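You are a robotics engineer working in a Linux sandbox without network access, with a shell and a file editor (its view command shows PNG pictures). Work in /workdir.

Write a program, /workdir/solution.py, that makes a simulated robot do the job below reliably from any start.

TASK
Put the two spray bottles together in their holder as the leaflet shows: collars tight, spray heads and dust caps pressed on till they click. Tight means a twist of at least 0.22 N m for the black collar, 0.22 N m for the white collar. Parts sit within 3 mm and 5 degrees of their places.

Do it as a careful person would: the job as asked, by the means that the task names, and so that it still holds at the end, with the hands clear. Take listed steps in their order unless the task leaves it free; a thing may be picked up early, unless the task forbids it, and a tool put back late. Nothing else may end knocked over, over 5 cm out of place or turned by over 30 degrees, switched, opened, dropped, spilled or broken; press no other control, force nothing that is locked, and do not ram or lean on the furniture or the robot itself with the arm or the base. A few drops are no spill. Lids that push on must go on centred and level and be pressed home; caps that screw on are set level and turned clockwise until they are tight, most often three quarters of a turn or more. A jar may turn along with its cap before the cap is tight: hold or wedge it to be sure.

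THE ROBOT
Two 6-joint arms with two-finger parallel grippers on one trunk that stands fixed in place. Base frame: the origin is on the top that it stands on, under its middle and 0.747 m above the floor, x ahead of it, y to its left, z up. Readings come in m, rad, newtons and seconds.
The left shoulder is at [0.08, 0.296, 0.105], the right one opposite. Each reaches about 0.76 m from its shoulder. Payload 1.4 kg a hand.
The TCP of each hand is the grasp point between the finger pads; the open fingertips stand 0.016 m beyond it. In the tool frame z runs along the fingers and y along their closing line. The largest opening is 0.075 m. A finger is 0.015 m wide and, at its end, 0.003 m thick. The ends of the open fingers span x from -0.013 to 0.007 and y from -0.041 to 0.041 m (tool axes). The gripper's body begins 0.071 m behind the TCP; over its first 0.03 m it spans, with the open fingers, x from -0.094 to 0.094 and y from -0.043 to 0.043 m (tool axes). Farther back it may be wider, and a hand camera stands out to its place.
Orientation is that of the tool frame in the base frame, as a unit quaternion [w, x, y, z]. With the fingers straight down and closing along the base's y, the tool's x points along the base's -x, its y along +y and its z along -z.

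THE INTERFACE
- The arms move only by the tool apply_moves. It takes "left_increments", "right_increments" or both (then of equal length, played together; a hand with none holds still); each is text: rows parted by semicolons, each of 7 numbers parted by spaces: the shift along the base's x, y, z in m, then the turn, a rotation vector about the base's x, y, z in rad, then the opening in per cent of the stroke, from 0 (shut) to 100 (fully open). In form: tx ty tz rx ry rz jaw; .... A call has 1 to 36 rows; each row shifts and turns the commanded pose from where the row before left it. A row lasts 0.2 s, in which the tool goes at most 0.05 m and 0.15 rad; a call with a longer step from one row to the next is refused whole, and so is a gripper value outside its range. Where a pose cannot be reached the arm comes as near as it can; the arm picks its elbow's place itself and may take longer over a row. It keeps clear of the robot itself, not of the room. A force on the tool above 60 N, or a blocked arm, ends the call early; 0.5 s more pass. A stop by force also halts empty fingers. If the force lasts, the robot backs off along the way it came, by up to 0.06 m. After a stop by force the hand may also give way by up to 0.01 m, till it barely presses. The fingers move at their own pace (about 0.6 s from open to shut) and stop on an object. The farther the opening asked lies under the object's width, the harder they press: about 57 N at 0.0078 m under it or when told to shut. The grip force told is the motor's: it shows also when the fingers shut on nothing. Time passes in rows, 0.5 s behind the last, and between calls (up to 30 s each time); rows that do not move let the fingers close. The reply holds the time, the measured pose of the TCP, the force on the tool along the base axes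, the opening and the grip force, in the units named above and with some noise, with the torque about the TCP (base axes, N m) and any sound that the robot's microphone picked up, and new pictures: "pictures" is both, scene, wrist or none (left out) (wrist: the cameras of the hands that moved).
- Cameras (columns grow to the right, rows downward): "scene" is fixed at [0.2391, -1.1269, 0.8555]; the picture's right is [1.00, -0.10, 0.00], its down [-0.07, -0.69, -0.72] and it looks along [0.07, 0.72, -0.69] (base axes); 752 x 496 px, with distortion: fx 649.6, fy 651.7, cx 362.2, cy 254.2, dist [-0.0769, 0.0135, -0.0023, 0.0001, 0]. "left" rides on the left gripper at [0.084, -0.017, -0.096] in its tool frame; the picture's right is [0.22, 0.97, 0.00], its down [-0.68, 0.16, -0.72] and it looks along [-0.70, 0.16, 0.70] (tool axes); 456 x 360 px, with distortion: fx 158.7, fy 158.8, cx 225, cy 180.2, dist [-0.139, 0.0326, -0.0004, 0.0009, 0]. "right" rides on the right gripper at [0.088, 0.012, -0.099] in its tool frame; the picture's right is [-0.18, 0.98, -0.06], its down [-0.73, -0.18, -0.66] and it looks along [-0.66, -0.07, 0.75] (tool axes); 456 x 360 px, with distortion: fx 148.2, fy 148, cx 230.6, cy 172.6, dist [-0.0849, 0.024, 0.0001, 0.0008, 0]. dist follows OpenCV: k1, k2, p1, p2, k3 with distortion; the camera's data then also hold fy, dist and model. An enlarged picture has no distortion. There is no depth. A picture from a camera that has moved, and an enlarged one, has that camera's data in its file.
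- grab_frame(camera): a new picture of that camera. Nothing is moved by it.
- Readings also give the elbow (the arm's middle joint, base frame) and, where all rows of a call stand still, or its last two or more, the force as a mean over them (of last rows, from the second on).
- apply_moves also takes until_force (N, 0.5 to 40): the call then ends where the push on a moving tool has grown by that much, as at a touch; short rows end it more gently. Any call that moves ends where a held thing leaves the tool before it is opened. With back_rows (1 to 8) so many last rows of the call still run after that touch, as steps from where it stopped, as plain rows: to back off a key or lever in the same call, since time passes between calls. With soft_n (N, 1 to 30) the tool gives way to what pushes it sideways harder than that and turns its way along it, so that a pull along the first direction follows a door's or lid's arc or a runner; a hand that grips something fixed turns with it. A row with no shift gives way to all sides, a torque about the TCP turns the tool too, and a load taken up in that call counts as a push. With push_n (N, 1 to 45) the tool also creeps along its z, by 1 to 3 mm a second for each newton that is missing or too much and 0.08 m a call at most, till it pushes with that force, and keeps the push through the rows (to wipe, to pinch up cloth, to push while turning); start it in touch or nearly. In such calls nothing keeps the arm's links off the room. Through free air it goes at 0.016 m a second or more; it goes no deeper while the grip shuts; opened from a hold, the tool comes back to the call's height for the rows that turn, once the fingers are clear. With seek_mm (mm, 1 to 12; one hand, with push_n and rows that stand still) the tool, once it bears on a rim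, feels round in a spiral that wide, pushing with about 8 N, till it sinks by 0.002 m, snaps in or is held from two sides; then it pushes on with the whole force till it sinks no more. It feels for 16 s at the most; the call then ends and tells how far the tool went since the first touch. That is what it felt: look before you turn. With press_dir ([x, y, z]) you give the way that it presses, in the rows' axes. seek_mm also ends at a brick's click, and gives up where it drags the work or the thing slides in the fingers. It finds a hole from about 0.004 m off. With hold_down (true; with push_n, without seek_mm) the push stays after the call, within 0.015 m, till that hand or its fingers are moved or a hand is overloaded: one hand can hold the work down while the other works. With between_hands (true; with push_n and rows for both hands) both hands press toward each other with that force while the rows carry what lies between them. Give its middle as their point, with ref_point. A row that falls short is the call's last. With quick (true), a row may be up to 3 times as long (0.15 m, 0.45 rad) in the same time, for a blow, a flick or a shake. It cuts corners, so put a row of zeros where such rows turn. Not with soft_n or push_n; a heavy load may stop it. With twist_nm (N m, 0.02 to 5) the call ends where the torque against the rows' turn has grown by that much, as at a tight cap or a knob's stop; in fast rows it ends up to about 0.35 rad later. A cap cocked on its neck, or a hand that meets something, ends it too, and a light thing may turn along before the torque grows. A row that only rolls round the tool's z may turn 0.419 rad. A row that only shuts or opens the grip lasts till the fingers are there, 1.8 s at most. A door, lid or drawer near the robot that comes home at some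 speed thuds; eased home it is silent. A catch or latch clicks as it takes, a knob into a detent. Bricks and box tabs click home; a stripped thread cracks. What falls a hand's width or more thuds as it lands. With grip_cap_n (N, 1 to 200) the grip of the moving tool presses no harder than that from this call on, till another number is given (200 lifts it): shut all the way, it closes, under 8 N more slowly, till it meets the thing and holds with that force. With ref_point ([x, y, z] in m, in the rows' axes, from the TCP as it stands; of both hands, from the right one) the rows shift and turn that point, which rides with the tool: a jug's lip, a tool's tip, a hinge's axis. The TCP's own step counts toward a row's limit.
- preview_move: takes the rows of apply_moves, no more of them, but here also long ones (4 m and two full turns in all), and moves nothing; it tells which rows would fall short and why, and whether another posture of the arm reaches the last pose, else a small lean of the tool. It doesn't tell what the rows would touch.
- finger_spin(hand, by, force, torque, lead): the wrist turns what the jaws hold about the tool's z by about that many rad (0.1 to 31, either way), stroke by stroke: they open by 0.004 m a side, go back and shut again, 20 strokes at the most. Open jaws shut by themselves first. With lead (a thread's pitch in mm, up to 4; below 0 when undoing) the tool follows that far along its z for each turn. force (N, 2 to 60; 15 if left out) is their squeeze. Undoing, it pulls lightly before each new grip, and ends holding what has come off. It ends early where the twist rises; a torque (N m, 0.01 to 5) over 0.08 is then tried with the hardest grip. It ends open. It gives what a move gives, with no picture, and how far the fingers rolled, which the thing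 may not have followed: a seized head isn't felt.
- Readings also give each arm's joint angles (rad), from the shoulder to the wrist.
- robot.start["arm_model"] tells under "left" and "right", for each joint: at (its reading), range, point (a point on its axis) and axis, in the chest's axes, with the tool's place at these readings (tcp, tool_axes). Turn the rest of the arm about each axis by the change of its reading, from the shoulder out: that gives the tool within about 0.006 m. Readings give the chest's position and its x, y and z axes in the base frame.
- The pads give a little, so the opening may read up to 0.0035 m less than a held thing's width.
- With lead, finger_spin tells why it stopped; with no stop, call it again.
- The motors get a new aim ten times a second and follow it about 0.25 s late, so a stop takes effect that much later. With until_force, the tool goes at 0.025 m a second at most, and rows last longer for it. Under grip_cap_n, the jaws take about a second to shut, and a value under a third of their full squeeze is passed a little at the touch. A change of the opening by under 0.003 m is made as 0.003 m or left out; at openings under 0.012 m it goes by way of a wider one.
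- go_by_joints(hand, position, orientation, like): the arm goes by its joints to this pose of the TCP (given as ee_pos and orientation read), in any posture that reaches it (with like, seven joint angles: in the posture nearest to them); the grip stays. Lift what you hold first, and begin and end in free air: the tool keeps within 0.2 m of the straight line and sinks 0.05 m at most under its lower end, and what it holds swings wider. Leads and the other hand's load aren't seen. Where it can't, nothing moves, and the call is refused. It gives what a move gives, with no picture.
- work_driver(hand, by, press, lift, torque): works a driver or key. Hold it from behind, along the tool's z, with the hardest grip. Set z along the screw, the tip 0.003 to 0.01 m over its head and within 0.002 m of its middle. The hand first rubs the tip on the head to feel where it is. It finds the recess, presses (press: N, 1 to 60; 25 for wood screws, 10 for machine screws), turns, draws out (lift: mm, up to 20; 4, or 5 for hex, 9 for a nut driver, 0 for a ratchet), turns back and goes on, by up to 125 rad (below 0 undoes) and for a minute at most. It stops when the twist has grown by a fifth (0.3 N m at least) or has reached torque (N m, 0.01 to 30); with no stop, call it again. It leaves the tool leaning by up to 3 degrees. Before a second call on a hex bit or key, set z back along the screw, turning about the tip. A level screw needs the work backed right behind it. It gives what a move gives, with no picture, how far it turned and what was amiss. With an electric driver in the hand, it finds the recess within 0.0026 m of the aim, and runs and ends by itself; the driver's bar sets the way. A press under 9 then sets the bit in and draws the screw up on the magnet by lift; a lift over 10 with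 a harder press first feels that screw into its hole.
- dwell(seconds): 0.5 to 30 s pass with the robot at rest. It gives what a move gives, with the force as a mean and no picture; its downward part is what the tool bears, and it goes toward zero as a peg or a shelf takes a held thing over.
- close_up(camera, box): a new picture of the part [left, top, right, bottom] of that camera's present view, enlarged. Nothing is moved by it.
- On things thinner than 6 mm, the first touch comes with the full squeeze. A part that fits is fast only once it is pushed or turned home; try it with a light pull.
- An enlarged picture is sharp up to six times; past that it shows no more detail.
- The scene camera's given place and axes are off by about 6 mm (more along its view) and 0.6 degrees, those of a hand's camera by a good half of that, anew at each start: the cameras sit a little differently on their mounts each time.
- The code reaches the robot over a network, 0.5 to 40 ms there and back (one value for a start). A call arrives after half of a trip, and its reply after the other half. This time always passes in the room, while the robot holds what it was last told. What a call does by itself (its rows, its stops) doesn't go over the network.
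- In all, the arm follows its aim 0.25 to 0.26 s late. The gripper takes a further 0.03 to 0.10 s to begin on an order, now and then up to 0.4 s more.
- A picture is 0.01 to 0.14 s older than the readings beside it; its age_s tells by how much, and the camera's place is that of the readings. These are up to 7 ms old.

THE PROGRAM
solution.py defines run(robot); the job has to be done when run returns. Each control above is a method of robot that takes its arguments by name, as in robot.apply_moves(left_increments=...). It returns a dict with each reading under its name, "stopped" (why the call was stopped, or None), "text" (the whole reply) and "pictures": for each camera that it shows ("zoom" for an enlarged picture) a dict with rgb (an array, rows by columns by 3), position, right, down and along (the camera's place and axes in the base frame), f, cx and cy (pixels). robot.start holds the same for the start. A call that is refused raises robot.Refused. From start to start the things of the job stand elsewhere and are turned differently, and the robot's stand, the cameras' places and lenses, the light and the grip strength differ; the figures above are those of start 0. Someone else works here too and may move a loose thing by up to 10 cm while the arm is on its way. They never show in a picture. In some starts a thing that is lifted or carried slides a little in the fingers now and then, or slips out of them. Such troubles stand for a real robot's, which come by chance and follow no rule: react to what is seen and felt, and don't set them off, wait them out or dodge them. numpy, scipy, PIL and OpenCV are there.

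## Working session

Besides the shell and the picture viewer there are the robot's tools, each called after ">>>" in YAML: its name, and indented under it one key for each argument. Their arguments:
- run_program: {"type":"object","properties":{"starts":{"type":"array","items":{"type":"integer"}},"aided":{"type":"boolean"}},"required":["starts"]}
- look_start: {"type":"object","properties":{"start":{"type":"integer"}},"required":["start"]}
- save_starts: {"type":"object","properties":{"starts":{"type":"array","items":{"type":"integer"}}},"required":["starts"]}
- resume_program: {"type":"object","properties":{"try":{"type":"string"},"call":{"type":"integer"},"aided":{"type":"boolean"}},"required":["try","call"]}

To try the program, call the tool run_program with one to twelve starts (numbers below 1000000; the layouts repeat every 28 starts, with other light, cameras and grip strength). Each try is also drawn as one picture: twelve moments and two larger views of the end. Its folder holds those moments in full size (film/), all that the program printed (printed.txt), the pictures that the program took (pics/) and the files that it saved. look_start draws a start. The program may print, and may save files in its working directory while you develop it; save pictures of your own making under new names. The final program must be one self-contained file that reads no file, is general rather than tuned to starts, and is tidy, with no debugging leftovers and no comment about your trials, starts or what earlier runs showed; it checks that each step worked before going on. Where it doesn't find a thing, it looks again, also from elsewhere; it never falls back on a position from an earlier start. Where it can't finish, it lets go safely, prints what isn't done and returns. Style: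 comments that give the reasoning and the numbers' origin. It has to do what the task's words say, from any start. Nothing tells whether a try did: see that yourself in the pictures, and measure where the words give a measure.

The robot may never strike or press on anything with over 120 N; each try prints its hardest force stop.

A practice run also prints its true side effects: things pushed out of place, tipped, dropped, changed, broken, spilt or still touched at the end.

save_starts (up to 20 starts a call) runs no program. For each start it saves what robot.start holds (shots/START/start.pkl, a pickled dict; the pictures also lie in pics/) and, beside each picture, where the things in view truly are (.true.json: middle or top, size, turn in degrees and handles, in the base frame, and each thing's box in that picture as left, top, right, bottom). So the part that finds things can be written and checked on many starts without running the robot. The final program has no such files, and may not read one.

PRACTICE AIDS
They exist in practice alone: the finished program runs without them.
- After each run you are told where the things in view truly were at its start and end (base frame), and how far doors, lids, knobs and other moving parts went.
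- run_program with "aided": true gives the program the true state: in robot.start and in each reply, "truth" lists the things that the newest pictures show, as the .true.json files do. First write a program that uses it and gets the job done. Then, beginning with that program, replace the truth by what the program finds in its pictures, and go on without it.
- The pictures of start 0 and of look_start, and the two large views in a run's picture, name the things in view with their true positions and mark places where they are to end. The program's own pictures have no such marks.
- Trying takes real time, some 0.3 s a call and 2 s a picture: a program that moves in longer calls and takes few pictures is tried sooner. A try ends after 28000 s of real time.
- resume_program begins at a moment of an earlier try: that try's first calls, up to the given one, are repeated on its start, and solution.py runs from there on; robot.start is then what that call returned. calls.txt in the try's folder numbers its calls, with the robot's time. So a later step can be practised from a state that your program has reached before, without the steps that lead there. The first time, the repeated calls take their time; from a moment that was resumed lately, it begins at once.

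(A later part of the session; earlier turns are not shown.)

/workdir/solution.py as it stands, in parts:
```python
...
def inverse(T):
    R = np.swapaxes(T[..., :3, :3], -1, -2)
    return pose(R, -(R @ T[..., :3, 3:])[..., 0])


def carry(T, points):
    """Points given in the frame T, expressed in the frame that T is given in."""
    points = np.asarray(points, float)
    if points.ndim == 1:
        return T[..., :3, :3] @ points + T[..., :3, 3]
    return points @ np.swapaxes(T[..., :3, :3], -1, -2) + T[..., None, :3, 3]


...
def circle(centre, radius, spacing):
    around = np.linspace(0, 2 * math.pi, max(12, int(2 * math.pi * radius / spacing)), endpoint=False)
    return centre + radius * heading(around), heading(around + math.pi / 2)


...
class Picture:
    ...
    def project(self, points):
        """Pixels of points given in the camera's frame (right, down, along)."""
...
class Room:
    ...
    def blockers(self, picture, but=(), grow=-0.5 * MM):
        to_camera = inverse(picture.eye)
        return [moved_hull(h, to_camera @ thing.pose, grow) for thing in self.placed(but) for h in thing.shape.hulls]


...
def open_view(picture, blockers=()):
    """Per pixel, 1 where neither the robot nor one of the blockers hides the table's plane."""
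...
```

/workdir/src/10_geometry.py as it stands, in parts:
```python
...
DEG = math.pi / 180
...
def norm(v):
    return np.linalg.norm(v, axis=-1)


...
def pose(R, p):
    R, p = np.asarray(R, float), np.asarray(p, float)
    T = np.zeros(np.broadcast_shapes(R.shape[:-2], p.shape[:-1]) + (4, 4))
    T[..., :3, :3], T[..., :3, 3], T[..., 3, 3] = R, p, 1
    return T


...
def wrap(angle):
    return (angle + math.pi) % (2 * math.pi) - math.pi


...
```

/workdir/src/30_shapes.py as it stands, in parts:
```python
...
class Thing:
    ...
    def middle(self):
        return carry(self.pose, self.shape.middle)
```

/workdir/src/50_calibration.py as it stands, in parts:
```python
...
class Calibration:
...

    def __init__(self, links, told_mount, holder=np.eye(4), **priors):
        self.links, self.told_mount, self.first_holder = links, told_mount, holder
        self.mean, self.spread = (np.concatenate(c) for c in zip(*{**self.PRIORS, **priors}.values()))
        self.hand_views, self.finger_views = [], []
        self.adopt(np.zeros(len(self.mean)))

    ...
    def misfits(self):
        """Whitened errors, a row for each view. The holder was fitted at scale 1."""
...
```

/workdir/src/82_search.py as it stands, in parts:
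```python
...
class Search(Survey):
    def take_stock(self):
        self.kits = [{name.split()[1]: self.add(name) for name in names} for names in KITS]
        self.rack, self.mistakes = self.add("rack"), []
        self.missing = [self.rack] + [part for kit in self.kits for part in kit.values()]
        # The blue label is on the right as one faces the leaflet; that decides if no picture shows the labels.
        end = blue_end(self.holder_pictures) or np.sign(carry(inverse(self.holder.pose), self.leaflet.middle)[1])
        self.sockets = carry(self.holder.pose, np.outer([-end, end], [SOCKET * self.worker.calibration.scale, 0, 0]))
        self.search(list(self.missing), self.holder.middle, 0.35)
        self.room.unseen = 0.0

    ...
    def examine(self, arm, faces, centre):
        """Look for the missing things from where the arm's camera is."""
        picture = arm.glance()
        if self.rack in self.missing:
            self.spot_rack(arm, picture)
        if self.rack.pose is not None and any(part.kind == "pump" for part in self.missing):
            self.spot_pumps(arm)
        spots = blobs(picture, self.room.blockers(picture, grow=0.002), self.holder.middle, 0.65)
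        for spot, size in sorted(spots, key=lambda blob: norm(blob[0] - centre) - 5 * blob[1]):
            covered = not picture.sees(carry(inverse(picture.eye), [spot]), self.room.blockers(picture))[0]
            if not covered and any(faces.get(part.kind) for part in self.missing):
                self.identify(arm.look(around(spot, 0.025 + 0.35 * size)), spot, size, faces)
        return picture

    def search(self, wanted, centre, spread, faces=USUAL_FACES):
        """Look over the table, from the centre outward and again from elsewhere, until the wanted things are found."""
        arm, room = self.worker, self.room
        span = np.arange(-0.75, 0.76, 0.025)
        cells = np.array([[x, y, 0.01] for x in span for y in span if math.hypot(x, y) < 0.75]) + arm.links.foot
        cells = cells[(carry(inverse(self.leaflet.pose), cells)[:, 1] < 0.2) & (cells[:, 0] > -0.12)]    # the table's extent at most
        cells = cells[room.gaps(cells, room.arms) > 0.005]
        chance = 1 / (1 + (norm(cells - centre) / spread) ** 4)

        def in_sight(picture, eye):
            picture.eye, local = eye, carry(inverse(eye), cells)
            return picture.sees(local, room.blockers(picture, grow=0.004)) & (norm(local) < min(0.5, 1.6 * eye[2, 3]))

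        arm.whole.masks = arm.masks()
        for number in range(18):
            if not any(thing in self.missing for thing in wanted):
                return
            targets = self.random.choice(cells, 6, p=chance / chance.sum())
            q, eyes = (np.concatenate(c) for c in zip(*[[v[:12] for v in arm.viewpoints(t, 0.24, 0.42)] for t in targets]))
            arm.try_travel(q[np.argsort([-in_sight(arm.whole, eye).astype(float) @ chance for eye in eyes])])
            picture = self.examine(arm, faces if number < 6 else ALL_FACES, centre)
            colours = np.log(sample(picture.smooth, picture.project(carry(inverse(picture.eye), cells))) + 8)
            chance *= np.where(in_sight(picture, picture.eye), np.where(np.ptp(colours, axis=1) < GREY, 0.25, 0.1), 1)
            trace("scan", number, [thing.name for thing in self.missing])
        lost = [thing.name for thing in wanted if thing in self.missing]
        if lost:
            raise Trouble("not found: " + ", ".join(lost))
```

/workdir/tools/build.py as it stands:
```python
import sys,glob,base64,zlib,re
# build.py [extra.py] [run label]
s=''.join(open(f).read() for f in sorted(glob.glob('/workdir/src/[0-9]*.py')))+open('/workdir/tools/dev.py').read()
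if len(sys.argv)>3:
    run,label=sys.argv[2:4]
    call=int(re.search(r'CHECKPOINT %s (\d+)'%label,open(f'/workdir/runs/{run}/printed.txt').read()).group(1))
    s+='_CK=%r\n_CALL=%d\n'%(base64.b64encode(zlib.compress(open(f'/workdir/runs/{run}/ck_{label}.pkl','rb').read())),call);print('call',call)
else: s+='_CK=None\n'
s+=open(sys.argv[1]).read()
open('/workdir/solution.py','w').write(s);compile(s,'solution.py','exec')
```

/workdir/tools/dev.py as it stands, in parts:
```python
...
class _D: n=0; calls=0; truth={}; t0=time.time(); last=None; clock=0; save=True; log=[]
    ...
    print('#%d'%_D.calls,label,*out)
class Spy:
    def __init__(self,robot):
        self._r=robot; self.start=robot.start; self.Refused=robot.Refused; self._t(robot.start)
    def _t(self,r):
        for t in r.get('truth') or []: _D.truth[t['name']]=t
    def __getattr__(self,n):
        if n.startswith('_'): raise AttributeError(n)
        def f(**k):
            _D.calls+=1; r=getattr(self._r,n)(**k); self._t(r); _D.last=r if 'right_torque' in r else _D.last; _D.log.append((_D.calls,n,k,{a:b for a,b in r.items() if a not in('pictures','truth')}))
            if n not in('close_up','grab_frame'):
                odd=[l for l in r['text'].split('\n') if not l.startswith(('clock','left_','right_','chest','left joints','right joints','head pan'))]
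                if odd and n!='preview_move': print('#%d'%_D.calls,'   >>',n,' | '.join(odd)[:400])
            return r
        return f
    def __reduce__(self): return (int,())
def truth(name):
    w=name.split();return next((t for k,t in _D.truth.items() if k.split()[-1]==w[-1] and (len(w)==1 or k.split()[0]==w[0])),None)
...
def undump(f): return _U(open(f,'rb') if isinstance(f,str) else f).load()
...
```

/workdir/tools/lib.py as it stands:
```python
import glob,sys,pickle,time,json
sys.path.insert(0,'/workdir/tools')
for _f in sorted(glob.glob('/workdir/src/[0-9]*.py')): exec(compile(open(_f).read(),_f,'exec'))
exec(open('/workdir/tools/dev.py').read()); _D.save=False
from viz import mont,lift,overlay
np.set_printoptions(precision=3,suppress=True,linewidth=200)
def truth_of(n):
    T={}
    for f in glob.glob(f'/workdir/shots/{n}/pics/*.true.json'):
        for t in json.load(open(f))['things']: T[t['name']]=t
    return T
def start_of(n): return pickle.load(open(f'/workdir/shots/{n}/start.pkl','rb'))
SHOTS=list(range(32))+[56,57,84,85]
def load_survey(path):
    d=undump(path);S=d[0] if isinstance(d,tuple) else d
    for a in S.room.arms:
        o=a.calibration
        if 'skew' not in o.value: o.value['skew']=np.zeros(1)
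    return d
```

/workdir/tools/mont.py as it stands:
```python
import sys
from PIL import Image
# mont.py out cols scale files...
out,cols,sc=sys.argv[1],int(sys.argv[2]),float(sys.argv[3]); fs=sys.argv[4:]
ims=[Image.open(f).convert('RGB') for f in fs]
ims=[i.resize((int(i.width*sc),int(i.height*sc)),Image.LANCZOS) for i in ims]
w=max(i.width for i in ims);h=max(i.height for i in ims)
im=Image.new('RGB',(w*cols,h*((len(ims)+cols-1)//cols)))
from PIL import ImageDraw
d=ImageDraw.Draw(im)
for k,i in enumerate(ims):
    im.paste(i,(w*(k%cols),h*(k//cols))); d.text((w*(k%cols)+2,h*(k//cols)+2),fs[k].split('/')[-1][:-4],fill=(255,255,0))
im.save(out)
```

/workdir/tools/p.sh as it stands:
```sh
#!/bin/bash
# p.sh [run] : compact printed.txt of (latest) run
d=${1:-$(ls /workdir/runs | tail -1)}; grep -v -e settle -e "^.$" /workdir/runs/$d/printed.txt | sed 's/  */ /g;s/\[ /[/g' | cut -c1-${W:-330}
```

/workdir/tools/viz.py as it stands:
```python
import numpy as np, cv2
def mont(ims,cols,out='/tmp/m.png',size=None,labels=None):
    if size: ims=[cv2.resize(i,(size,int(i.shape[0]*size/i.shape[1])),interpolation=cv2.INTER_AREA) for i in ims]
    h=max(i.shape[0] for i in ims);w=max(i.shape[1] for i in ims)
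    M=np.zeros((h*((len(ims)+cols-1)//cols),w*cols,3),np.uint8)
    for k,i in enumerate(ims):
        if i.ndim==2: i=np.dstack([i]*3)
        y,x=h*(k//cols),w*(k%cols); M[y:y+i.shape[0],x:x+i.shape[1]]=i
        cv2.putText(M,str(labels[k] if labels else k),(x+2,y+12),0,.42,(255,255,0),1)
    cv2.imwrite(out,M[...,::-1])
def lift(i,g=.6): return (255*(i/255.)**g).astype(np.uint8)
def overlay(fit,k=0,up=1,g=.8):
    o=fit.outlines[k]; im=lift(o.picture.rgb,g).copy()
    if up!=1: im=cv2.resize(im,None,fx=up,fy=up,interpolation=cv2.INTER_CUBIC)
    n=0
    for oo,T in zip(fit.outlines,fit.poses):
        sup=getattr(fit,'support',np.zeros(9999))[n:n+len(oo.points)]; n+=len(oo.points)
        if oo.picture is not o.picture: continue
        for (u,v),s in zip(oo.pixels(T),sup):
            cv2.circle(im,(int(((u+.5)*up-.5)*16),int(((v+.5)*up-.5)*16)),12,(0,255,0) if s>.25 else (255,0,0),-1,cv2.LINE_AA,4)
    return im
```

>>> run_program:
  starts: [8,24,1,14,3,20]
  aided: true

```text
start 8: the program ran to its end; ended at 171 s after 211 calls; force stops 0; side effects: none; picture: runs/024_start8/film.png
truly, at the start (base frame, m): amber glass bottle middle [0.29, -0.251, 0.036], turned 67.0 degrees; black spray pump middle [0.544, -0.414, 0.051], turned 13.0 degrees; blue glass bottle middle [0.431, -0.306, 0.036], turned 78.0 degrees; white spray pump middle [0.499, -0.378, 0.051], turned 38.0 degrees; black collar middle [0.238, -0.326, 0.001], turned 161.0 degrees; black spray head middle [0.255, -0.428, -0.002], turned -52.0 degrees; grey dust cap middle [0.479, -0.213, 0.003], turned -29.0 degrees; white collar middle [0.434, -0.438, 0.001], turned 13.0 degrees; white spray head middle [0.382, -0.544, -0.002], turned 159.0 degrees; clear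 dust cap middle [0.399, -0.492, 0.003], turned -132.0 degrees; pump rack middle [0.521, -0.396, 0.035], turned -39.0 degrees; leaflet middle [0.495, -0.061, 0.123], turned -31.0 degrees
truly, at the end (base frame, m): amber glass bottle middle [0.29, -0.251, 0.036], turned 67.0 degrees; black spray pump middle [0.544, -0.414, 0.051], turned 13.0 degrees; blue glass bottle middle [0.431, -0.306, 0.036], turned 78.0 degrees; white spray pump middle [0.499, -0.378, 0.051], turned 38.0 degrees; black collar middle [0.238, -0.326, 0.001], turned 161.0 degrees; black spray head middle [0.255, -0.428, -0.002], turned -52.0 degrees; grey dust cap middle [0.479, -0.213, 0.003], turned -29.0 degrees; white collar middle [0.434, -0.438, 0.001], turned 13.0 degrees; white spray head middle [0.382, -0.544, -0.002], turned 159.0 degrees; clear dust cap middle [0.399, -0.492, 0.003], turned -132.0 degrees; pump rack middle [0.521, -0.396, 0.035], turned -39.0 degrees; leaflet middle [0.495, -0.061, 0.123], turned -31.0 degrees

start 24: the program ran to its end; ended at 153 s after 211 calls; force stops 0; side effects: none; picture: runs/024_start24/film.png
truly, at the start (base frame, m): amber glass bottle middle [0.219, -0.195, 0.038], turned -91.0 degrees; black spray pump middle [0.267, -0.365, 0.053], turned -141.0 degrees; blue glass bottle middle [0.035, -0.152, 0.038], turned -60.0 degrees; white spray pump middle [0.251, -0.308, 0.053], turned -16.0 degrees; black collar middle [0.067, -0.603, 0.002], turned 75.0 degrees; black spray head middle [0.239, -0.025, -0.001], turned 18.0 degrees; grey dust cap middle [0.147, -0.554, 0.004], turned -83.0 degrees; white collar middle [-0.055, -0.516, 0.002], turned 118.0 degrees; white spray head middle [0.05, -0.068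, -0.001], turned 2.0 degrees; clear dust cap middle [0.171, -0.372, 0.004], turned -134.0 degrees; pump rack middle [0.259, -0.337, 0.037], turned -74.0 degrees; leaflet middle [0.47, -0.203, 0.116], turned -104.0 degrees
truly, at the end (base frame, m): amber glass bottle middle [0.219, -0.195, 0.038], turned -91.0 degrees; black spray pump middle [0.267, -0.365, 0.053], turned -141.0 degrees; blue glass bottle middle [0.035, -0.152, 0.038], turned -60.0 degrees; white spray pump middle [0.251, -0.308, 0.053], turned -16.0 degrees; black collar middle [0.067, -0.603, 0.002], turned 75.0 degrees; black spray head middle [0.239, -0.025, -0.001], turned 18.0 degrees; grey dust cap middle [0.147, -0.554, 0.004], turned -83.0 degrees; white collar middle [-0.055, -0.516, 0.002], turned 118.0 degrees; white spray head middle [0.05, -0.068, -0.001], turned 2.0 degrees; clear dust cap middle [0.171, -0.372, 0.004], turned -134.0 degrees; pump rack middle [0.259, -0.337, 0.037], turned -74.0 degrees

start 1: the program ran to its end; ended at 185 s after 281 calls; force stops 0; side effects: none; picture: runs/024_start1/film.png
truly, at the start (base frame, m): amber glass bottle middle [0.241, 0.37, 0.044], turned 172.0 degrees; black spray pump middle [0.147, 0.06, 0.059], turned -93.0 degrees; blue glass bottle middle [0.147, 0.423, 0.044], turned 106.0 degrees; white spray pump middle [0.131, 0.004, 0.059], turned -110.0 degrees; black collar middle [0.291, -0.036, 0.008], turned -143.0 degrees; black spray head middle [0.273, 0.2, 0.005], turned -92.0 degrees; grey dust cap middle [0.215, -0.179, 0.01], turned 152.0 degrees; white collar middle [0.035, 0.159, 0.008], turned -87.0 degrees; white spray head middle [0.269, 0.487, 0.005], turned 41.0 degrees; clear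 dust cap middle [0.247, 0.098, 0.01], turned 96.0 degrees; leaflet middle [0.426, 0.21, 0.127], turned -94.0 degrees; pump rack middle [0.139, 0.032, 0.043], turned -106.0 degrees
truly, at the end (base frame, m): amber glass bottle middle [0.241, 0.37, 0.044], turned 172.0 degrees; black spray pump middle [0.147, 0.06, 0.059], turned -93.0 degrees; blue glass bottle middle [0.147, 0.423, 0.044], turned 106.0 degrees; white spray pump middle [0.131, 0.004, 0.059], turned -110.0 degrees; black collar middle [0.291, -0.036, 0.008], turned -143.0 degrees; black spray head middle [0.273, 0.2, 0.005], turned -92.0 degrees; grey dust cap middle [0.215, -0.179, 0.01], turned 152.0 degrees; white collar middle [0.035, 0.159, 0.008], turned -87.0 degrees; white spray head middle [0.269, 0.487, 0.005], turned 41.0 degrees; clear dust cap middle [0.247, 0.098, 0.01], turned 96.0 degrees

start 14: the program ran to its end; ended at 155 s after 184 calls; force stops 0; side effects: none; picture: runs/024_start14/film.png
truly, at the start (base frame, m): amber glass bottle middle [0.252, -0.258, 0.044], turned 10.0 degrees; black spray pump middle [0.68, -0.301, 0.059], turned 151.0 degrees; blue glass bottle middle [0.353, -0.318, 0.044], turned -103.0 degrees; white spray pump middle [0.624, -0.282, 0.059], turned -8.0 degrees; black collar middle [0.565, -0.174, 0.008], turned -147.0 degrees; black spray head middle [0.677, -0.14, 0.005], turned -71.0 degrees; grey dust cap middle [0.457, -0.159, 0.01], turned -60.0 degrees; white spray head middle [0.618, -0.365, 0.005], turned 92.0 degrees; clear dust cap middle [0.444, -0.367, 0.01], turned 38.0 degrees; leaflet middle [0.411, 0.119, 0.134], turned -10.0 degrees; pump rack middle [0.652, -0.292, 0.043], turned -19.0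 degrees
truly, at the end (base frame, m): amber glass bottle middle [0.252, -0.258, 0.044], turned 10.0 degrees; black spray pump middle [0.68, -0.301, 0.059], turned 151.0 degrees; blue glass bottle middle [0.353, -0.318, 0.044], turned -103.0 degrees; white spray pump middle [0.624, -0.282, 0.059], turned -8.0 degrees; black collar middle [0.565, -0.174, 0.008], turned -147.0 degrees; black spray head middle [0.677, -0.14, 0.005], turned -71.0 degrees; grey dust cap middle [0.457, -0.159, 0.01], turned -60.0 degrees; white collar middle [0.219, -0.138, 0.008], turned 153.0 degrees; white spray head middle [0.618, -0.365, 0.005], turned 92.0 degrees; clear dust cap middle [0.444, -0.367, 0.01], turned 38.0 degrees; pump rack middle [0.652, -0.292, 0.043], turned -19.0 degrees; leaflet middle [0.411, 0.119, 0.134], turned -10.0 degrees

start 3: the program ran to its end; ended at 176 s after 266 calls; force stops 0; side effects: none; picture: runs/024_start3/film.png
truly, at the start (base frame, m): amber glass bottle middle [0.329, 0.358, 0.039], turned 59.0 degrees; black spray pump middle [0.124, 0.14, 0.054], turned 94.0 degrees; blue glass bottle middle [0.556, 0.395, 0.039], turned 95.0 degrees; white spray pump middle [0.158, 0.186, 0.054], turned -53.0 degrees; black collar middle [0.375, 0.465, 0.004], turned -169.0 degrees; black spray head middle [0.006, 0.166, 0.002], turned -7.0 degrees; grey dust cap middle [0.269, 0.08, 0.007], turned -35.0 degrees; white collar middle [0.236, 0.38, 0.004], turned -67.0 degrees; white spray head middle [0.276, 0.455, 0.002], turned 153.0 degrees; clear dust cap middle [0.059, 0.072, 0.007], turned 34.0 degrees; leaflet middle [0.526, 0.056, 0.128], turned -139.0 degrees; pump rack middle [0.141, 0.163, 0.038], turned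 -126.0 degrees
truly, at the end (base frame, m): amber glass bottle middle [0.329, 0.358, 0.039], turned 59.0 degrees; black spray pump middle [0.124, 0.14, 0.054], turned 94.0 degrees; blue glass bottle middle [0.556, 0.395, 0.039], turned 95.0 degrees; white spray pump middle [0.158, 0.186, 0.054], turned -53.0 degrees; black collar middle [0.375, 0.465, 0.004], turned -169.0 degrees; black spray head middle [0.006, 0.166, 0.002], turned -7.0 degrees; grey dust cap middle [0.269, 0.08, 0.007], turned -35.0 degrees; white collar middle [0.236, 0.38, 0.004], turned -67.0 degrees; white spray head middle [0.276, 0.455, 0.002], turned 153.0 degrees; clear dust cap middle [0.059, 0.072, 0.007], turned 34.0 degrees; leaflet middle [0.526, 0.056, 0.128], turned -139.0 degrees; pump rack middle [0.141, 0.163, 0.038], turned -126.0 degrees

start 20: the program ran to its end; ended at 113 s after 148 calls; force stops 0; side effects: none; picture: runs/024_start20/film.png
truly, at the start (base frame, m): amber glass bottle middle [0.361, -0.181, 0.034], turned -134.0 degrees; black spray pump middle [0.511, -0.486, 0.048], turned 176.0 degrees; blue glass bottle middle [0.242, -0.411, 0.034], turned 42.0 degrees; white spray pump middle [0.464, -0.456, 0.048], turned -93.0 degrees; black collar middle [0.283, -0.479, 0.0], turned 145.0 degrees; black spray head middle [0.148, -0.287, -0.003], turned -145.0 degrees; grey dust cap middle [0.342, -0.558, 0.003], turned -38.0 degrees; white collar middle [0.582, -0.459, 0.0], turned -128.0 degrees; white spray head middle [0.477, -0.394, -0.003], turned 68.0 degrees; clear dust cap middle [0.224, -0.475, 0.003], turned -155.0 degrees; pump rack middle [0.487, -0.471, 0.033], turned -33.0 degrees
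truly, at the end (base frame, m): amber glass bottle middle [0.361, -0.181, 0.034], turned -134.0 degrees; black spray pump middle [0.511, -0.486, 0.048], turned 176.0 degrees; blue glass bottle middle [0.242, -0.411, 0.034], turned 42.0 degrees; white spray pump middle [0.464, -0.456, 0.048], turned -93.0 degrees; black collar middle [0.283, -0.479, 0.0], turned 145.0 degrees; black spray head middle [0.148, -0.287, -0.003], turned -145.0 degrees; grey dust cap middle [0.342, -0.558, 0.003], turned -38.0 degrees; white collar middle [0.582, -0.459, 0.0], turned -128.0 degrees; white spray head middle [0.477, -0.394, -0.003], turned 68.0 degrees; clear dust cap middle [0.224, -0.475, 0.003], turned -155.0 degrees; pump rack middle [0.487, -0.471, 0.033], turned -33.0 degrees; leaflet middle [0.602, -0.154, 0.121], turned -53.0 degrees
```

```bash
cd /workdir && cat > /tmp/g1.py <<'E'
exec(open('/workdir/tools/lib.py').read())
import os,re
np.set_printoptions(precision=1)
for n in (8,24,1,14,3,20):
    txt=open(f'runs/024_start{n}/printed.txt').read()
    if 'CRASH' in txt: print(n,txt[txt.index('CRASH'):][-2900:].strip()[-400:]);continue
    S,data,T=undump(f'runs/024_start{n}/d.pkl');_D.truth=T
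    P=[p for k in S.kits for p in k.values()]+[S.rack]
    A=np.array([p.middle[:2] for p in P])@[1,1j];B=np.array([truth(p.name)['centre'][:2] for p in P])@[1,1j]
    r=np.sum((B-B.mean())*np.conj(A-A.mean()));r/=abs(r)
    print(n,'scans',txt.count(' scan '),re.findall('CHECKPOINT.*',txt),'err',np.abs((A-A.mean())*r-B+B.mean())*1e3,'views',len(data),'sockets',S.sockets[:,:2].ravel()*1e3)
    print('   ',norm(S.worker.calibration.misfits()),norm(S.helper.calibration.misfits()),[int(wrap(math.atan2(p.pose[1,2],p.pose[0,2])-truth(p.name)['yaw']*DEG)/DEG) for p in P if p.kind=='cap'])
E
python /tmp/g1.py; tools/p.sh 024_start1 | grep -e ' is ' -e scan -e ' pump' | cut -c1-120
```

```text
8 ^^^^^^^^^^^^^^^^^^^^^^^^^^^^^^^^^^^^^^^^^^^^^^^^^^^^^^^^^^^^^^^^^^^^^^^^^^^
                                  scale=([known.scale], [1e-5]))
                                  ^^^^^^^^^^^^^^^^^^^^^^^^^^^^^^
TypeError: Calibration.__init__() got multiple values for argument 'holder'

real 218 cpu 61
24 ^^^^^^^^^^^^^^^^^^^^^^^^^^^^^^^^^^^^^^^^^^^^^^^^^^^^^^^^^^^^^^^^^^^^^^^^^^^
                                  scale=([known.scale], [1e-5]))
                                  ^^^^^^^^^^^^^^^^^^^^^^^^^^^^^^
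TypeError: Calibration.__init__() got multiple values for argument 'holder'

real 202 cpu 49
1 ^^^^^^^^^^^^^^^^^^^^^^^^^^^^^^^^^^^^^^^^^^^^^^^^^^^^^^^^^^^^^^^^^^^^^^^^^^^
                                  scale=([known.scale], [1e-5]))
                                  ^^^^^^^^^^^^^^^^^^^^^^^^^^^^^^
TypeError: Calibration.__init__() got multiple values for argument 'holder'

real 252 cpu 69
14 ^^^^^^^^^^^^^^^^^^^^^^^^^^^^^^^^^^^^^^^^^^^^^^^^^^^^^^^^^^^^^^^^^^^^^^^^^^^
                                  scale=([known.scale], [1e-5]))
                                  ^^^^^^^^^^^^^^^^^^^^^^^^^^^^^^
TypeError: Calibration.__init__() got multiple values for argument 'holder'

real 198 cpu 55
3 ^^^^^^^^^^^^^^^^^^^^^^^^^^^^^^^^^^^^^^^^^^^^^^^^^^^^^^^^^^^^^^^^^^^^^^^^^^^
                                  scale=([known.scale], [1e-5]))
                                  ^^^^^^^^^^^^^^^^^^^^^^^^^^^^^^
TypeError: Calibration.__init__() got multiple values for argument 'holder'

real 239 cpu 65
20 ^^^^^^^^^^^^^^^^^^^^^^^^^^^^^^^^^^^^^^^^^^^^^^^^^^^^^^^^^^^^^^^^^^^^^^^^^^^
                                  scale=([known.scale], [1e-5]))
                                  ^^^^^^^^^^^^^^^^^^^^^^^^^^^^^^
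TypeError: Calibration.__init__() got multiple values for argument 'holder'

real 136 cpu 31
#52 pump [f15 s0.51 sh0.52 su0.3]
#52 found white pump [122.49 -5.42 59.67] [0. 0. 1.] TRUE [0.131, 0.004, 0.059] z[0.005, 0.113] yaw -110 tilt 0
#53 pump [f16 s0.64 sh0.72 su0.6]
#53 found black pump [140.64 51.71 60.27] [0. 0. 1.] TRUE [0.147, 0.06, 0.059] z[0.005, 0.113] yaw -93 tilt 0
#54 is amber bottle [f17 s0.57 sh0.93 su1.8]
#55 is black head [f18 s0.55 sh1.00 su1.1]
#66 is clear cap [f19 s0.68 sh1.00 su0.5]
#73 is black collar [f20 s0.68 sh1.00 su1.7]
#74 is grey cap [f21 s0.65 sh1.00 su0.8]
#83 scan 0 ['blue bottle', 'white collar', 'white head']
#99 is white head [f22 s0.72 sh1.00 su0.0]
#104 scan 1 ['blue bottle', 'white collar']
#129 scan 2 ['blue bottle', 'white collar']
#141 scan 3 ['blue bottle', 'white collar']
#164 scan 4 ['blue bottle', 'white collar']
#180 is white collar [f23 s0.65 sh1.00 su2.0]
#194 scan 5 ['blue bottle']
#225 scan 6 ['blue bottle']
#250 scan 7 ['blue bottle']
#273 scan 8 ['blue bottle']
#281 is blue bottle [f24 s0.41 sh1.00 su1.8]
#281 scan 9 []
```

```bash
cd /workdir && sed -i 's/def __init__(self, links, told_mount, holder=np.eye(4), \*\*priors):/def __init__(self, links, told_mount, first_holder=np.eye(4), **priors):/; s/self.first_holder = links, told_mount, holder$/self.first_holder = links, told_mount, first_holder/' src/50_calibration.py && for n in 8 24 14 3 20; do echo "== $n"; tools/p.sh 024_start$n | grep -e ' is ' -e scan | sed 's/^#[0-9]* //;s/\[f[0-9]* //;s/ su.*//;s/^is //' | tr '\n' ';' | tr -d "'"; echo; done
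```

```text
== 8
white collar s0.73 sh1.00;white head s0.69 sh1.00;scan 0 [amber bottle, black collar, black head, grey cap, blue bottle, clear cap];white head s0.78 sh1.00;scan 1 [amber bottle, black collar, black head, grey cap, blue bottle, clear cap];scan 2 [amber bottle, black collar, black head, grey cap, blue bottle, clear cap];grey cap s0.47 sh1.00;black collar s0.61 sh1.00;clear cap s0.56 sh1.00;scan 3 [amber bottle, black head, blue bottle];scan 4 [amber bottle, black head, blue bottle];blue bottle s0.54 sh1.00;white head s0.64 sh0.99;scan 5 [amber bottle, black head];amber bottle s0.56 sh1.00;scan 6 [black head];scan 7 [black head];scan 8 [black head];black head s0.68 sh1.00;scan 9 [];
== 24
blue bottle s0.53 sh1.00;white head s0.68 sh1.00;black head s0.78 sh1.00;scan 0 [rack, amber bottle, black pump, black collar, grey cap, white pump, white collar, clear cap];clear cap s0.75 sh1.00;grey cap s0.58 sh1.00;black collar s0.67 sh1.00;scan 1 [amber bottle, white pump, white collar];scan 2 [amber bottle, white pump, white collar];amber bottle s0.51 sh1.00;scan 3 [white pump, white collar];white collar s0.68 sh0.95;scan 4 [white pump];scan 5 [white pump];scan 6 [white pump];scan 7 [white pump];scan 8 [];
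== 14
amber bottle s0.55 sh0.91;white head s0.68 sh1.00;grey cap s0.71 sh1.00;black collar s0.70 sh1.00;black head s0.71 sh1.00;scan 0 [blue bottle, white collar, clear cap];white collar s0.70 sh1.00;scan 1 [blue bottle, clear cap];scan 2 [blue bottle, clear cap];blue bottle s0.56 sh1.00;grey cap s0.64 sh1.00;scan 3 [clear cap];scan 4 [clear cap];scan 5 [clear cap];scan 6 [clear cap];clear cap s0.63 sh1.00;scan 7 [];
== 3
amber bottle s0.56 sh1.00;white collar s0.66 sh1.00;white head s0.63 sh1.00;black collar s0.53 sh1.00;scan 0 [rack, black pump, black head, grey cap, blue bottle, white pump, clear cap];clear cap s0.55 sh1.00;clear cap s0.68 sh0.81;scan 1 [rack, black pump, black head, grey cap, blue bottle, white pump];black head s0.72 sh1.00;grey cap s0.57 sh0.85;scan 2 [blue bottle, white pump];scan 3 [blue bottle, white pump];scan 4 [blue bottle, white pump];amber bottle s0.45 sh0.93;scan 5 [blue bottle, white pump];scan 6 [blue bottle];scan 7 [blue bottle];scan 8 [blue bottle];scan 9 [blue bottle];blue bottle s0.55 sh1.00;scan 10 [];
== 20
black collar s0.66 sh1.00;amber bottle s0.53 sh1.00;black collar s0.65 sh1.00;grey cap s0.56 sh1.00;white head s0.77 sh1.00;white collar s0.67 sh1.00;scan 0 [black head, blue bottle, clear cap];clear cap s0.58 sh1.00;scan 1 [black head, blue bottle];blue bottle s0.58 sh1.00;white head s0.71 sh1.00;black head s0.55 sh0.75;scan 2 [];
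```

```bash
cd /workdir && sed -i 's/self.search(list(self.missing), self.holder.middle, 0.35)/self.search(list(self.missing), self.holder.middle, 0.25)/; s/< GREY, 0.25, 0.1), 1)/< GREY, 0.35, 0.1), 1)/' src/82_search.py && python - <<'E'
s=open('/workdir/src/82_search.py').read()
s=s.replace('''        for spot, size in sorted(spots,''','''        trace_spots(picture, spots, self.room.blockers(picture, grow=0.002))
        for spot, size in sorted(spots,''')
open('/workdir/src/82_search.py','w').write(s)
s=open('/workdir/tools/dev.py').read()
s=s.replace('class Spy:','''def trace_spots(p,spots,bl):
    im=p.rgb.copy();im[open_view(p,bl)<.99,1]//=2;_D.n+=1
    for s,z in spots:
        u,v=p.project(carry(inverse(p.eye),s));cv2.circle(im,(int(u),int(v)),7,(255,0,0),1)
    if _D.save: cv2.imwrite('f%03d_spots.jpg'%_D.n,im[...,::-1])
class Spy:''')
open('/workdir/tools/dev.py','w').write(s)
E
python tools/build.py exp/s4.py; python -m pyflakes solution.py 2>/dev/null | head
```

```text
(no output)
```

>>> run_program:
  starts: [8,24,1,14,3]
  aided: true

```text
start 8: the program ran to its end; ended at 236 s after 189 calls; force stops 0; side effects: none; picture: runs/025_start8/film.png
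truly, at the start (base frame, m): amber glass bottle middle [0.29, -0.251, 0.036], turned 67.0 degrees; black spray pump middle [0.544, -0.414, 0.051], turned 13.0 degrees; blue glass bottle middle [0.431, -0.306, 0.036], turned 78.0 degrees; white spray pump middle [0.499, -0.378, 0.051], turned 38.0 degrees; black collar middle [0.238, -0.326, 0.001], turned 161.0 degrees; black spray head middle [0.255, -0.428, -0.002], turned -52.0 degrees; grey dust cap middle [0.479, -0.213, 0.003], turned -29.0 degrees; white collar middle [0.434, -0.438, 0.001], turned 13.0 degrees; white spray head middle [0.382, -0.544, -0.002], turned 159.0 degrees; clear dust cap middle [0.399, -0.492, 0.003], turned -132.0 degrees; pump rack middle [0.521, -0.396, 0.035], turned -39.0 degrees; leaflet middle [0.495, -0.061, 0.123], turned -31.0 degrees
truly, at the end (base frame, m): black spray pump middle [0.544, -0.414, 0.051], turned 13.0 degrees; blue glass bottle middle [0.431, -0.306, 0.036], turned 78.0 degrees; white spray pump middle [0.499, -0.378, 0.051], turned 38.0 degrees; black collar middle [0.238, -0.326, 0.001], turned 161.0 degrees; black spray head middle [0.255, -0.428, -0.002], turned -52.0 degrees; grey dust cap middle [0.479, -0.213, 0.003], turned -29.0 degrees; white collar middle [0.434, -0.438, 0.001], turned 13.0 degrees; white spray head middle [0.382, -0.544, -0.002], turned 159.0 degrees; clear dust cap middle [0.399, -0.492, 0.003], turned -132.0 degrees; pump rack middle [0.521, -0.396, 0.035], turned -39.0 degrees; leaflet middle [0.495, -0.061, 0.123], turned -31.0 degrees

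start 24: the program ran to its end; ended at 287 s after 203 calls; force stops 0; side effects: none; picture: runs/025_start24/film.png
truly, at the start (base frame, m): amber glass bottle middle [0.219, -0.195, 0.038], turned -91.0 degrees; black spray pump middle [0.267, -0.365, 0.053], turned -141.0 degrees; blue glass bottle middle [0.035, -0.152, 0.038], turned -60.0 degrees; white spray pump middle [0.251, -0.308, 0.053], turned -16.0 degrees; black collar middle [0.067, -0.603, 0.002], turned 75.0 degrees; black spray head middle [0.239, -0.025, -0.001], turned 18.0 degrees; grey dust cap middle [0.147, -0.554, 0.004], turned -83.0 degrees; white collar middle [-0.055, -0.516, 0.002], turned 118.0 degrees; white spray head middle [0.05, -0.068, -0.001], turned 2.0 degrees; clear dust cap middle [0.171, -0.372, 0.004], turned -134.0 degrees; pump rack middle [0.259, -0.337, 0.037], turned -74.0 degrees; leaflet middle [0.47, -0.203, 0.116], turned -104.0 degrees
truly, at the end (base frame, m): black spray pump middle [0.267, -0.365, 0.053], turned -141.0 degrees; blue glass bottle middle [0.035, -0.152, 0.038], turned -60.0 degrees; white spray pump middle [0.251, -0.308, 0.053], turned -16.0 degrees; black collar middle [0.067, -0.603, 0.002], turned 75.0 degrees; black spray head middle [0.239, -0.025, -0.001], turned 18.0 degrees; grey dust cap middle [0.147, -0.554, 0.004], turned -83.0 degrees; white collar middle [-0.055, -0.516, 0.002], turned 118.0 degrees; white spray head middle [0.05, -0.068, -0.001], turned 2.0 degrees; clear dust cap middle [0.171, -0.372, 0.004], turned -134.0 degrees; pump rack middle [0.259, -0.337, 0.037], turned -74.0 degrees; leaflet middle [0.47, -0.203, 0.116], turned -104.0 degrees

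start 1: the program ran to its end; ended at 399 s after 299 calls; force stops 0; side effects: none; picture: runs/025_start1/film.png
truly, at the start (base frame, m): amber glass bottle middle [0.241, 0.37, 0.044], turned 172.0 degrees; black spray pump middle [0.147, 0.06, 0.059], turned -93.0 degrees; blue glass bottle middle [0.147, 0.423, 0.044], turned 106.0 degrees; white spray pump middle [0.131, 0.004, 0.059], turned -110.0 degrees; black collar middle [0.291, -0.036, 0.008], turned -143.0 degrees; black spray head middle [0.273, 0.2, 0.005], turned -92.0 degrees; grey dust cap middle [0.215, -0.179, 0.01], turned 152.0 degrees; white collar middle [0.035, 0.159, 0.008], turned -87.0 degrees; white spray head middle [0.269, 0.487, 0.005], turned 41.0 degrees; clear dust cap middle [0.247, 0.098, 0.01], turned 96.0 degrees; leaflet middle [0.426, 0.21, 0.127], turned -94.0 degrees; pump rack middle [0.139, 0.032, 0.043], turned -106.0 degrees
truly, at the end (base frame, m): amber glass bottle middle [0.241, 0.37, 0.044], turned 172.0 degrees; black spray pump middle [0.147, 0.06, 0.059], turned -93.0 degrees; blue glass bottle middle [0.147, 0.423, 0.044], turned 106.0 degrees; white spray pump middle [0.131, 0.004, 0.059], turned -110.0 degrees; black spray head middle [0.273, 0.2, 0.005], turned -92.0 degrees; grey dust cap middle [0.215, -0.179, 0.01], turned 152.0 degrees; white collar middle [0.035, 0.159, 0.008], turned -87.0 degrees; white spray head middle [0.269, 0.487, 0.005], turned 41.0 degrees; clear dust cap middle [0.247, 0.098, 0.01], turned 96.0 degrees; leaflet middle [0.426, 0.21, 0.127], turned -94.0 degrees; pump rack middle [0.139, 0.032, 0.043], turned -106.0 degrees

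start 14: the program ran to its end; ended at 130 s after 119 calls; force stops 0; side effects: none; picture: runs/025_start14/film.png
truly, at the start (base frame, m): amber glass bottle middle [0.252, -0.258, 0.044], turned 10.0 degrees; black spray pump middle [0.68, -0.301, 0.059], turned 151.0 degrees; blue glass bottle middle [0.353, -0.318, 0.044], turned -103.0 degrees; white spray pump middle [0.624, -0.282, 0.059], turned -8.0 degrees; black collar middle [0.565, -0.174, 0.008], turned -147.0 degrees; black spray head middle [0.677, -0.14, 0.005], turned -71.0 degrees; grey dust cap middle [0.457, -0.159, 0.01], turned -60.0 degrees; white spray head middle [0.618, -0.365, 0.005], turned 92.0 degrees; clear dust cap middle [0.444, -0.367, 0.01], turned 38.0 degrees; leaflet middle [0.411, 0.119, 0.134], turned -10.0 degrees; pump rack middle [0.652, -0.292, 0.043], turned -19.0 degrees
truly, at the end (base frame, m): amber glass bottle middle [0.252, -0.258, 0.044], turned 10.0 degrees; black spray pump middle [0.68, -0.301, 0.059], turned 151.0 degrees; blue glass bottle middle [0.353, -0.318, 0.044], turned -103.0 degrees; white spray pump middle [0.624, -0.282, 0.059], turned -8.0 degrees; black collar middle [0.565, -0.174, 0.008], turned -147.0 degrees; black spray head middle [0.677, -0.14, 0.005], turned -71.0 degrees; grey dust cap middle [0.457, -0.159, 0.01], turned -60.0 degrees; white collar middle [0.219, -0.138, 0.008], turned 153.0 degrees; white spray head middle [0.618, -0.365, 0.005], turned 92.0 degrees; clear dust cap middle [0.444, -0.367, 0.01], turned 38.0 degrees; leaflet middle [0.411, 0.119, 0.134], turned -10.0 degrees; pump rack middle [0.652, -0.292, 0.043], turned -19.0 degrees

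start 3: the program ran to its end; ended at 334 s after 226 calls; force stops 0; side effects: none; picture: runs/025_start3/film.png
truly, at the start (base frame, m): amber glass bottle middle [0.329, 0.358, 0.039], turned 59.0 degrees; black spray pump middle [0.124, 0.14, 0.054], turned 94.0 degrees; blue glass bottle middle [0.556, 0.395, 0.039], turned 95.0 degrees; white spray pump middle [0.158, 0.186, 0.054], turned -53.0 degrees; black collar middle [0.375, 0.465, 0.004], turned -169.0 degrees; black spray head middle [0.006, 0.166, 0.002], turned -7.0 degrees; grey dust cap middle [0.269, 0.08, 0.007], turned -35.0 degrees; white collar middle [0.236, 0.38, 0.004], turned -67.0 degrees; white spray head middle [0.276, 0.455, 0.002], turned 153.0 degrees; clear dust cap middle [0.059, 0.072, 0.007], turned 34.0 degrees; leaflet middle [0.526, 0.056, 0.128], turned -139.0 degrees; pump rack middle [0.141, 0.163, 0.038], turned -126.0 degrees
truly, at the end (base frame, m): amber glass bottle middle [0.329, 0.358, 0.039], turned 59.0 degrees; black spray pump middle [0.124, 0.14, 0.054], turned 94.0 degrees; blue glass bottle middle [0.556, 0.395, 0.039], turned 95.0 degrees; white spray pump middle [0.158, 0.186, 0.054], turned -53.0 degrees; black collar middle [0.375, 0.465, 0.004], turned -169.0 degrees; black spray head middle [0.006, 0.166, 0.002], turned -7.0 degrees; grey dust cap middle [0.269, 0.08, 0.007], turned -35.0 degrees; white collar middle [0.236, 0.38, 0.004], turned -67.0 degrees; white spray head middle [0.276, 0.455, 0.002], turned 153.0 degrees; clear dust cap middle [0.059, 0.072, 0.007], turned 34.0 degrees; pump rack middle [0.141, 0.163, 0.038], turned -126.0 degrees; leaflet middle [0.526, 0.056, 0.128], turned -139.0 degrees
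```

```bash
cd /workdir && sed -i 's/024_/025_/g; s/14,3,20)/14,3)/' /tmp/g1.py && python /tmp/g1.py; python tools/mont.py /tmp/m.png 4 1 $(ls runs/025_start8/*spots.jpg | head -4) $(ls runs/025_start1/*spots.jpg | head -4) $(ls runs/025_start14/*spots.jpg | head -4)
```

```text
8 scans 3 ['CHECKPOINT stock 129 real 149'] err [ 23.7  17.4  29.5  33.5   6.    8.2  13.   21.7 140.8  28.6  15.6] views 30 sockets [ 341.6 -336.1  394.3 -375.2]
    [1.7 1.8 1.5 2.9 1.  1.7 2.5 3.6 1.8 1.5 7.3 1.6 1. ] [3.3 1.8 1.5 2.2 1.4 0.8 3.3] [-179, 0]
24 scans 4 ['CHECKPOINT stock 161 real 170'] err [3.5 1.2 2.8 0.9 0.8 0.2 1.  5.3 0.9 0.4 1.8] views 21 sockets [ 135.5 -177.7  126.4 -243.9]
    [1.8 1.5 1.4 1.4 0.9 1.9 1.2 1.1 1.8 1.4 1.5 1.9 1.3] [1.2 0.8 0.9 0.8 1.1 1.8 0.9] [0, 0]
1 scans 9 ['CHECKPOINT stock 263 real 604'] err [ 12.2  26.4  44.7  15.2 126.9  18.2  33.4  20.   26.7  23.3  29.6] views 16 sockets [177.4 260.5 164.3 195. ]
    [1.5 1.5 1.5 2.  2.1 3.7 3.1 1.8 2.5 3.5 1.4 1.9 2.2] [1.4 1.1 1.1 0.3 0.6 0.5] [-153, -1]
14 elper
    self.sight_holder(arm, 3, 0.25, 0.55)
    ~~~~~~~~~~~~~~~~~^^^^^^^^^^^^^^^^^^^^
  File "solution.py", line 1366, in sight_holder
    raise Trouble(f"the {arm.side} camera does not get to see the holder")
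<run_path>.Trouble: the left camera does not get to see the holder

real 396 cpu 205
3 scans 4 ['CHECKPOINT stock 165 real 206'] err [0.7 2.3 2.2 2.6 1.1 4.5 1.3 0.8 1.4 1.  1.3] views 30 sockets [284.2 295.  238.5 249.2]
    [1.  1.  1.2 1.7 1.9 0.4 1.1 1.7 2.1 0.8 1.3 2.3 1.1] [1.5 5.9 1.3 1.1 0.6 0.8 0.8] [146, -34]
```

View /tmp/m.png

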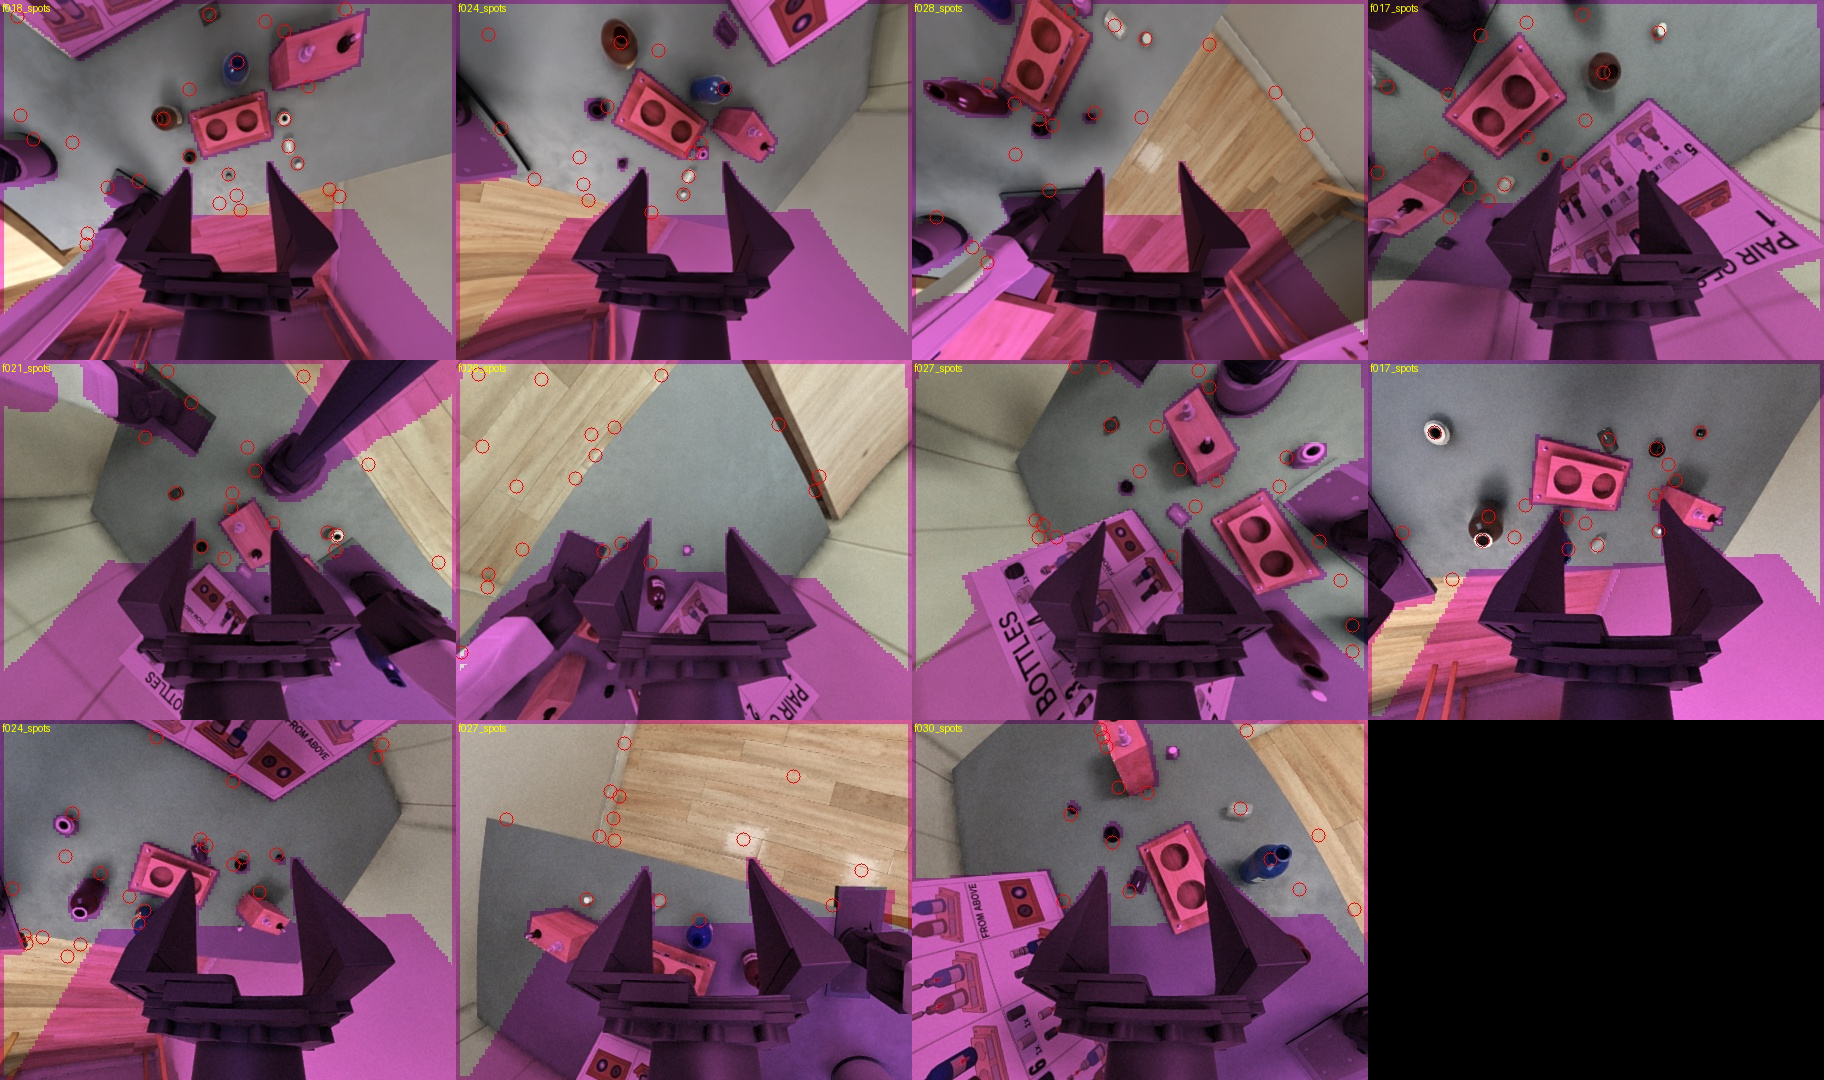

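```bash
cd /workdir && python tools/mont.py /tmp/m.png 4 .8 runs/025_start8/*is_white_head* runs/025_start1/*is_grey_cap* runs/025_start3/*is_*cap* runs/025_start14/film/1[01]*; tools/p.sh 025_start14 | tail -22 | head -8 | cut -c1-150
```

```text
#110 scan 2 ['blue bottle']
#115 is blue bottle [f31 s0.43 sh1.00 su1.4]
#115 found blue bottle [350.22 -316.78 43.33] [0. 0. 1.] TRUE [0.353, -0.318, 0.044] z[-0.003, 0.09] yaw -103 tilt 0
#115 scan 3 []
#117 holder [f32 s0.48 sh0.33 su1.2]
#119 holder [f33 s0.78 sh0.95 su1.1]
CRASH Traceback (most recent call last):
 File "solution.py", line 1624, in run
```

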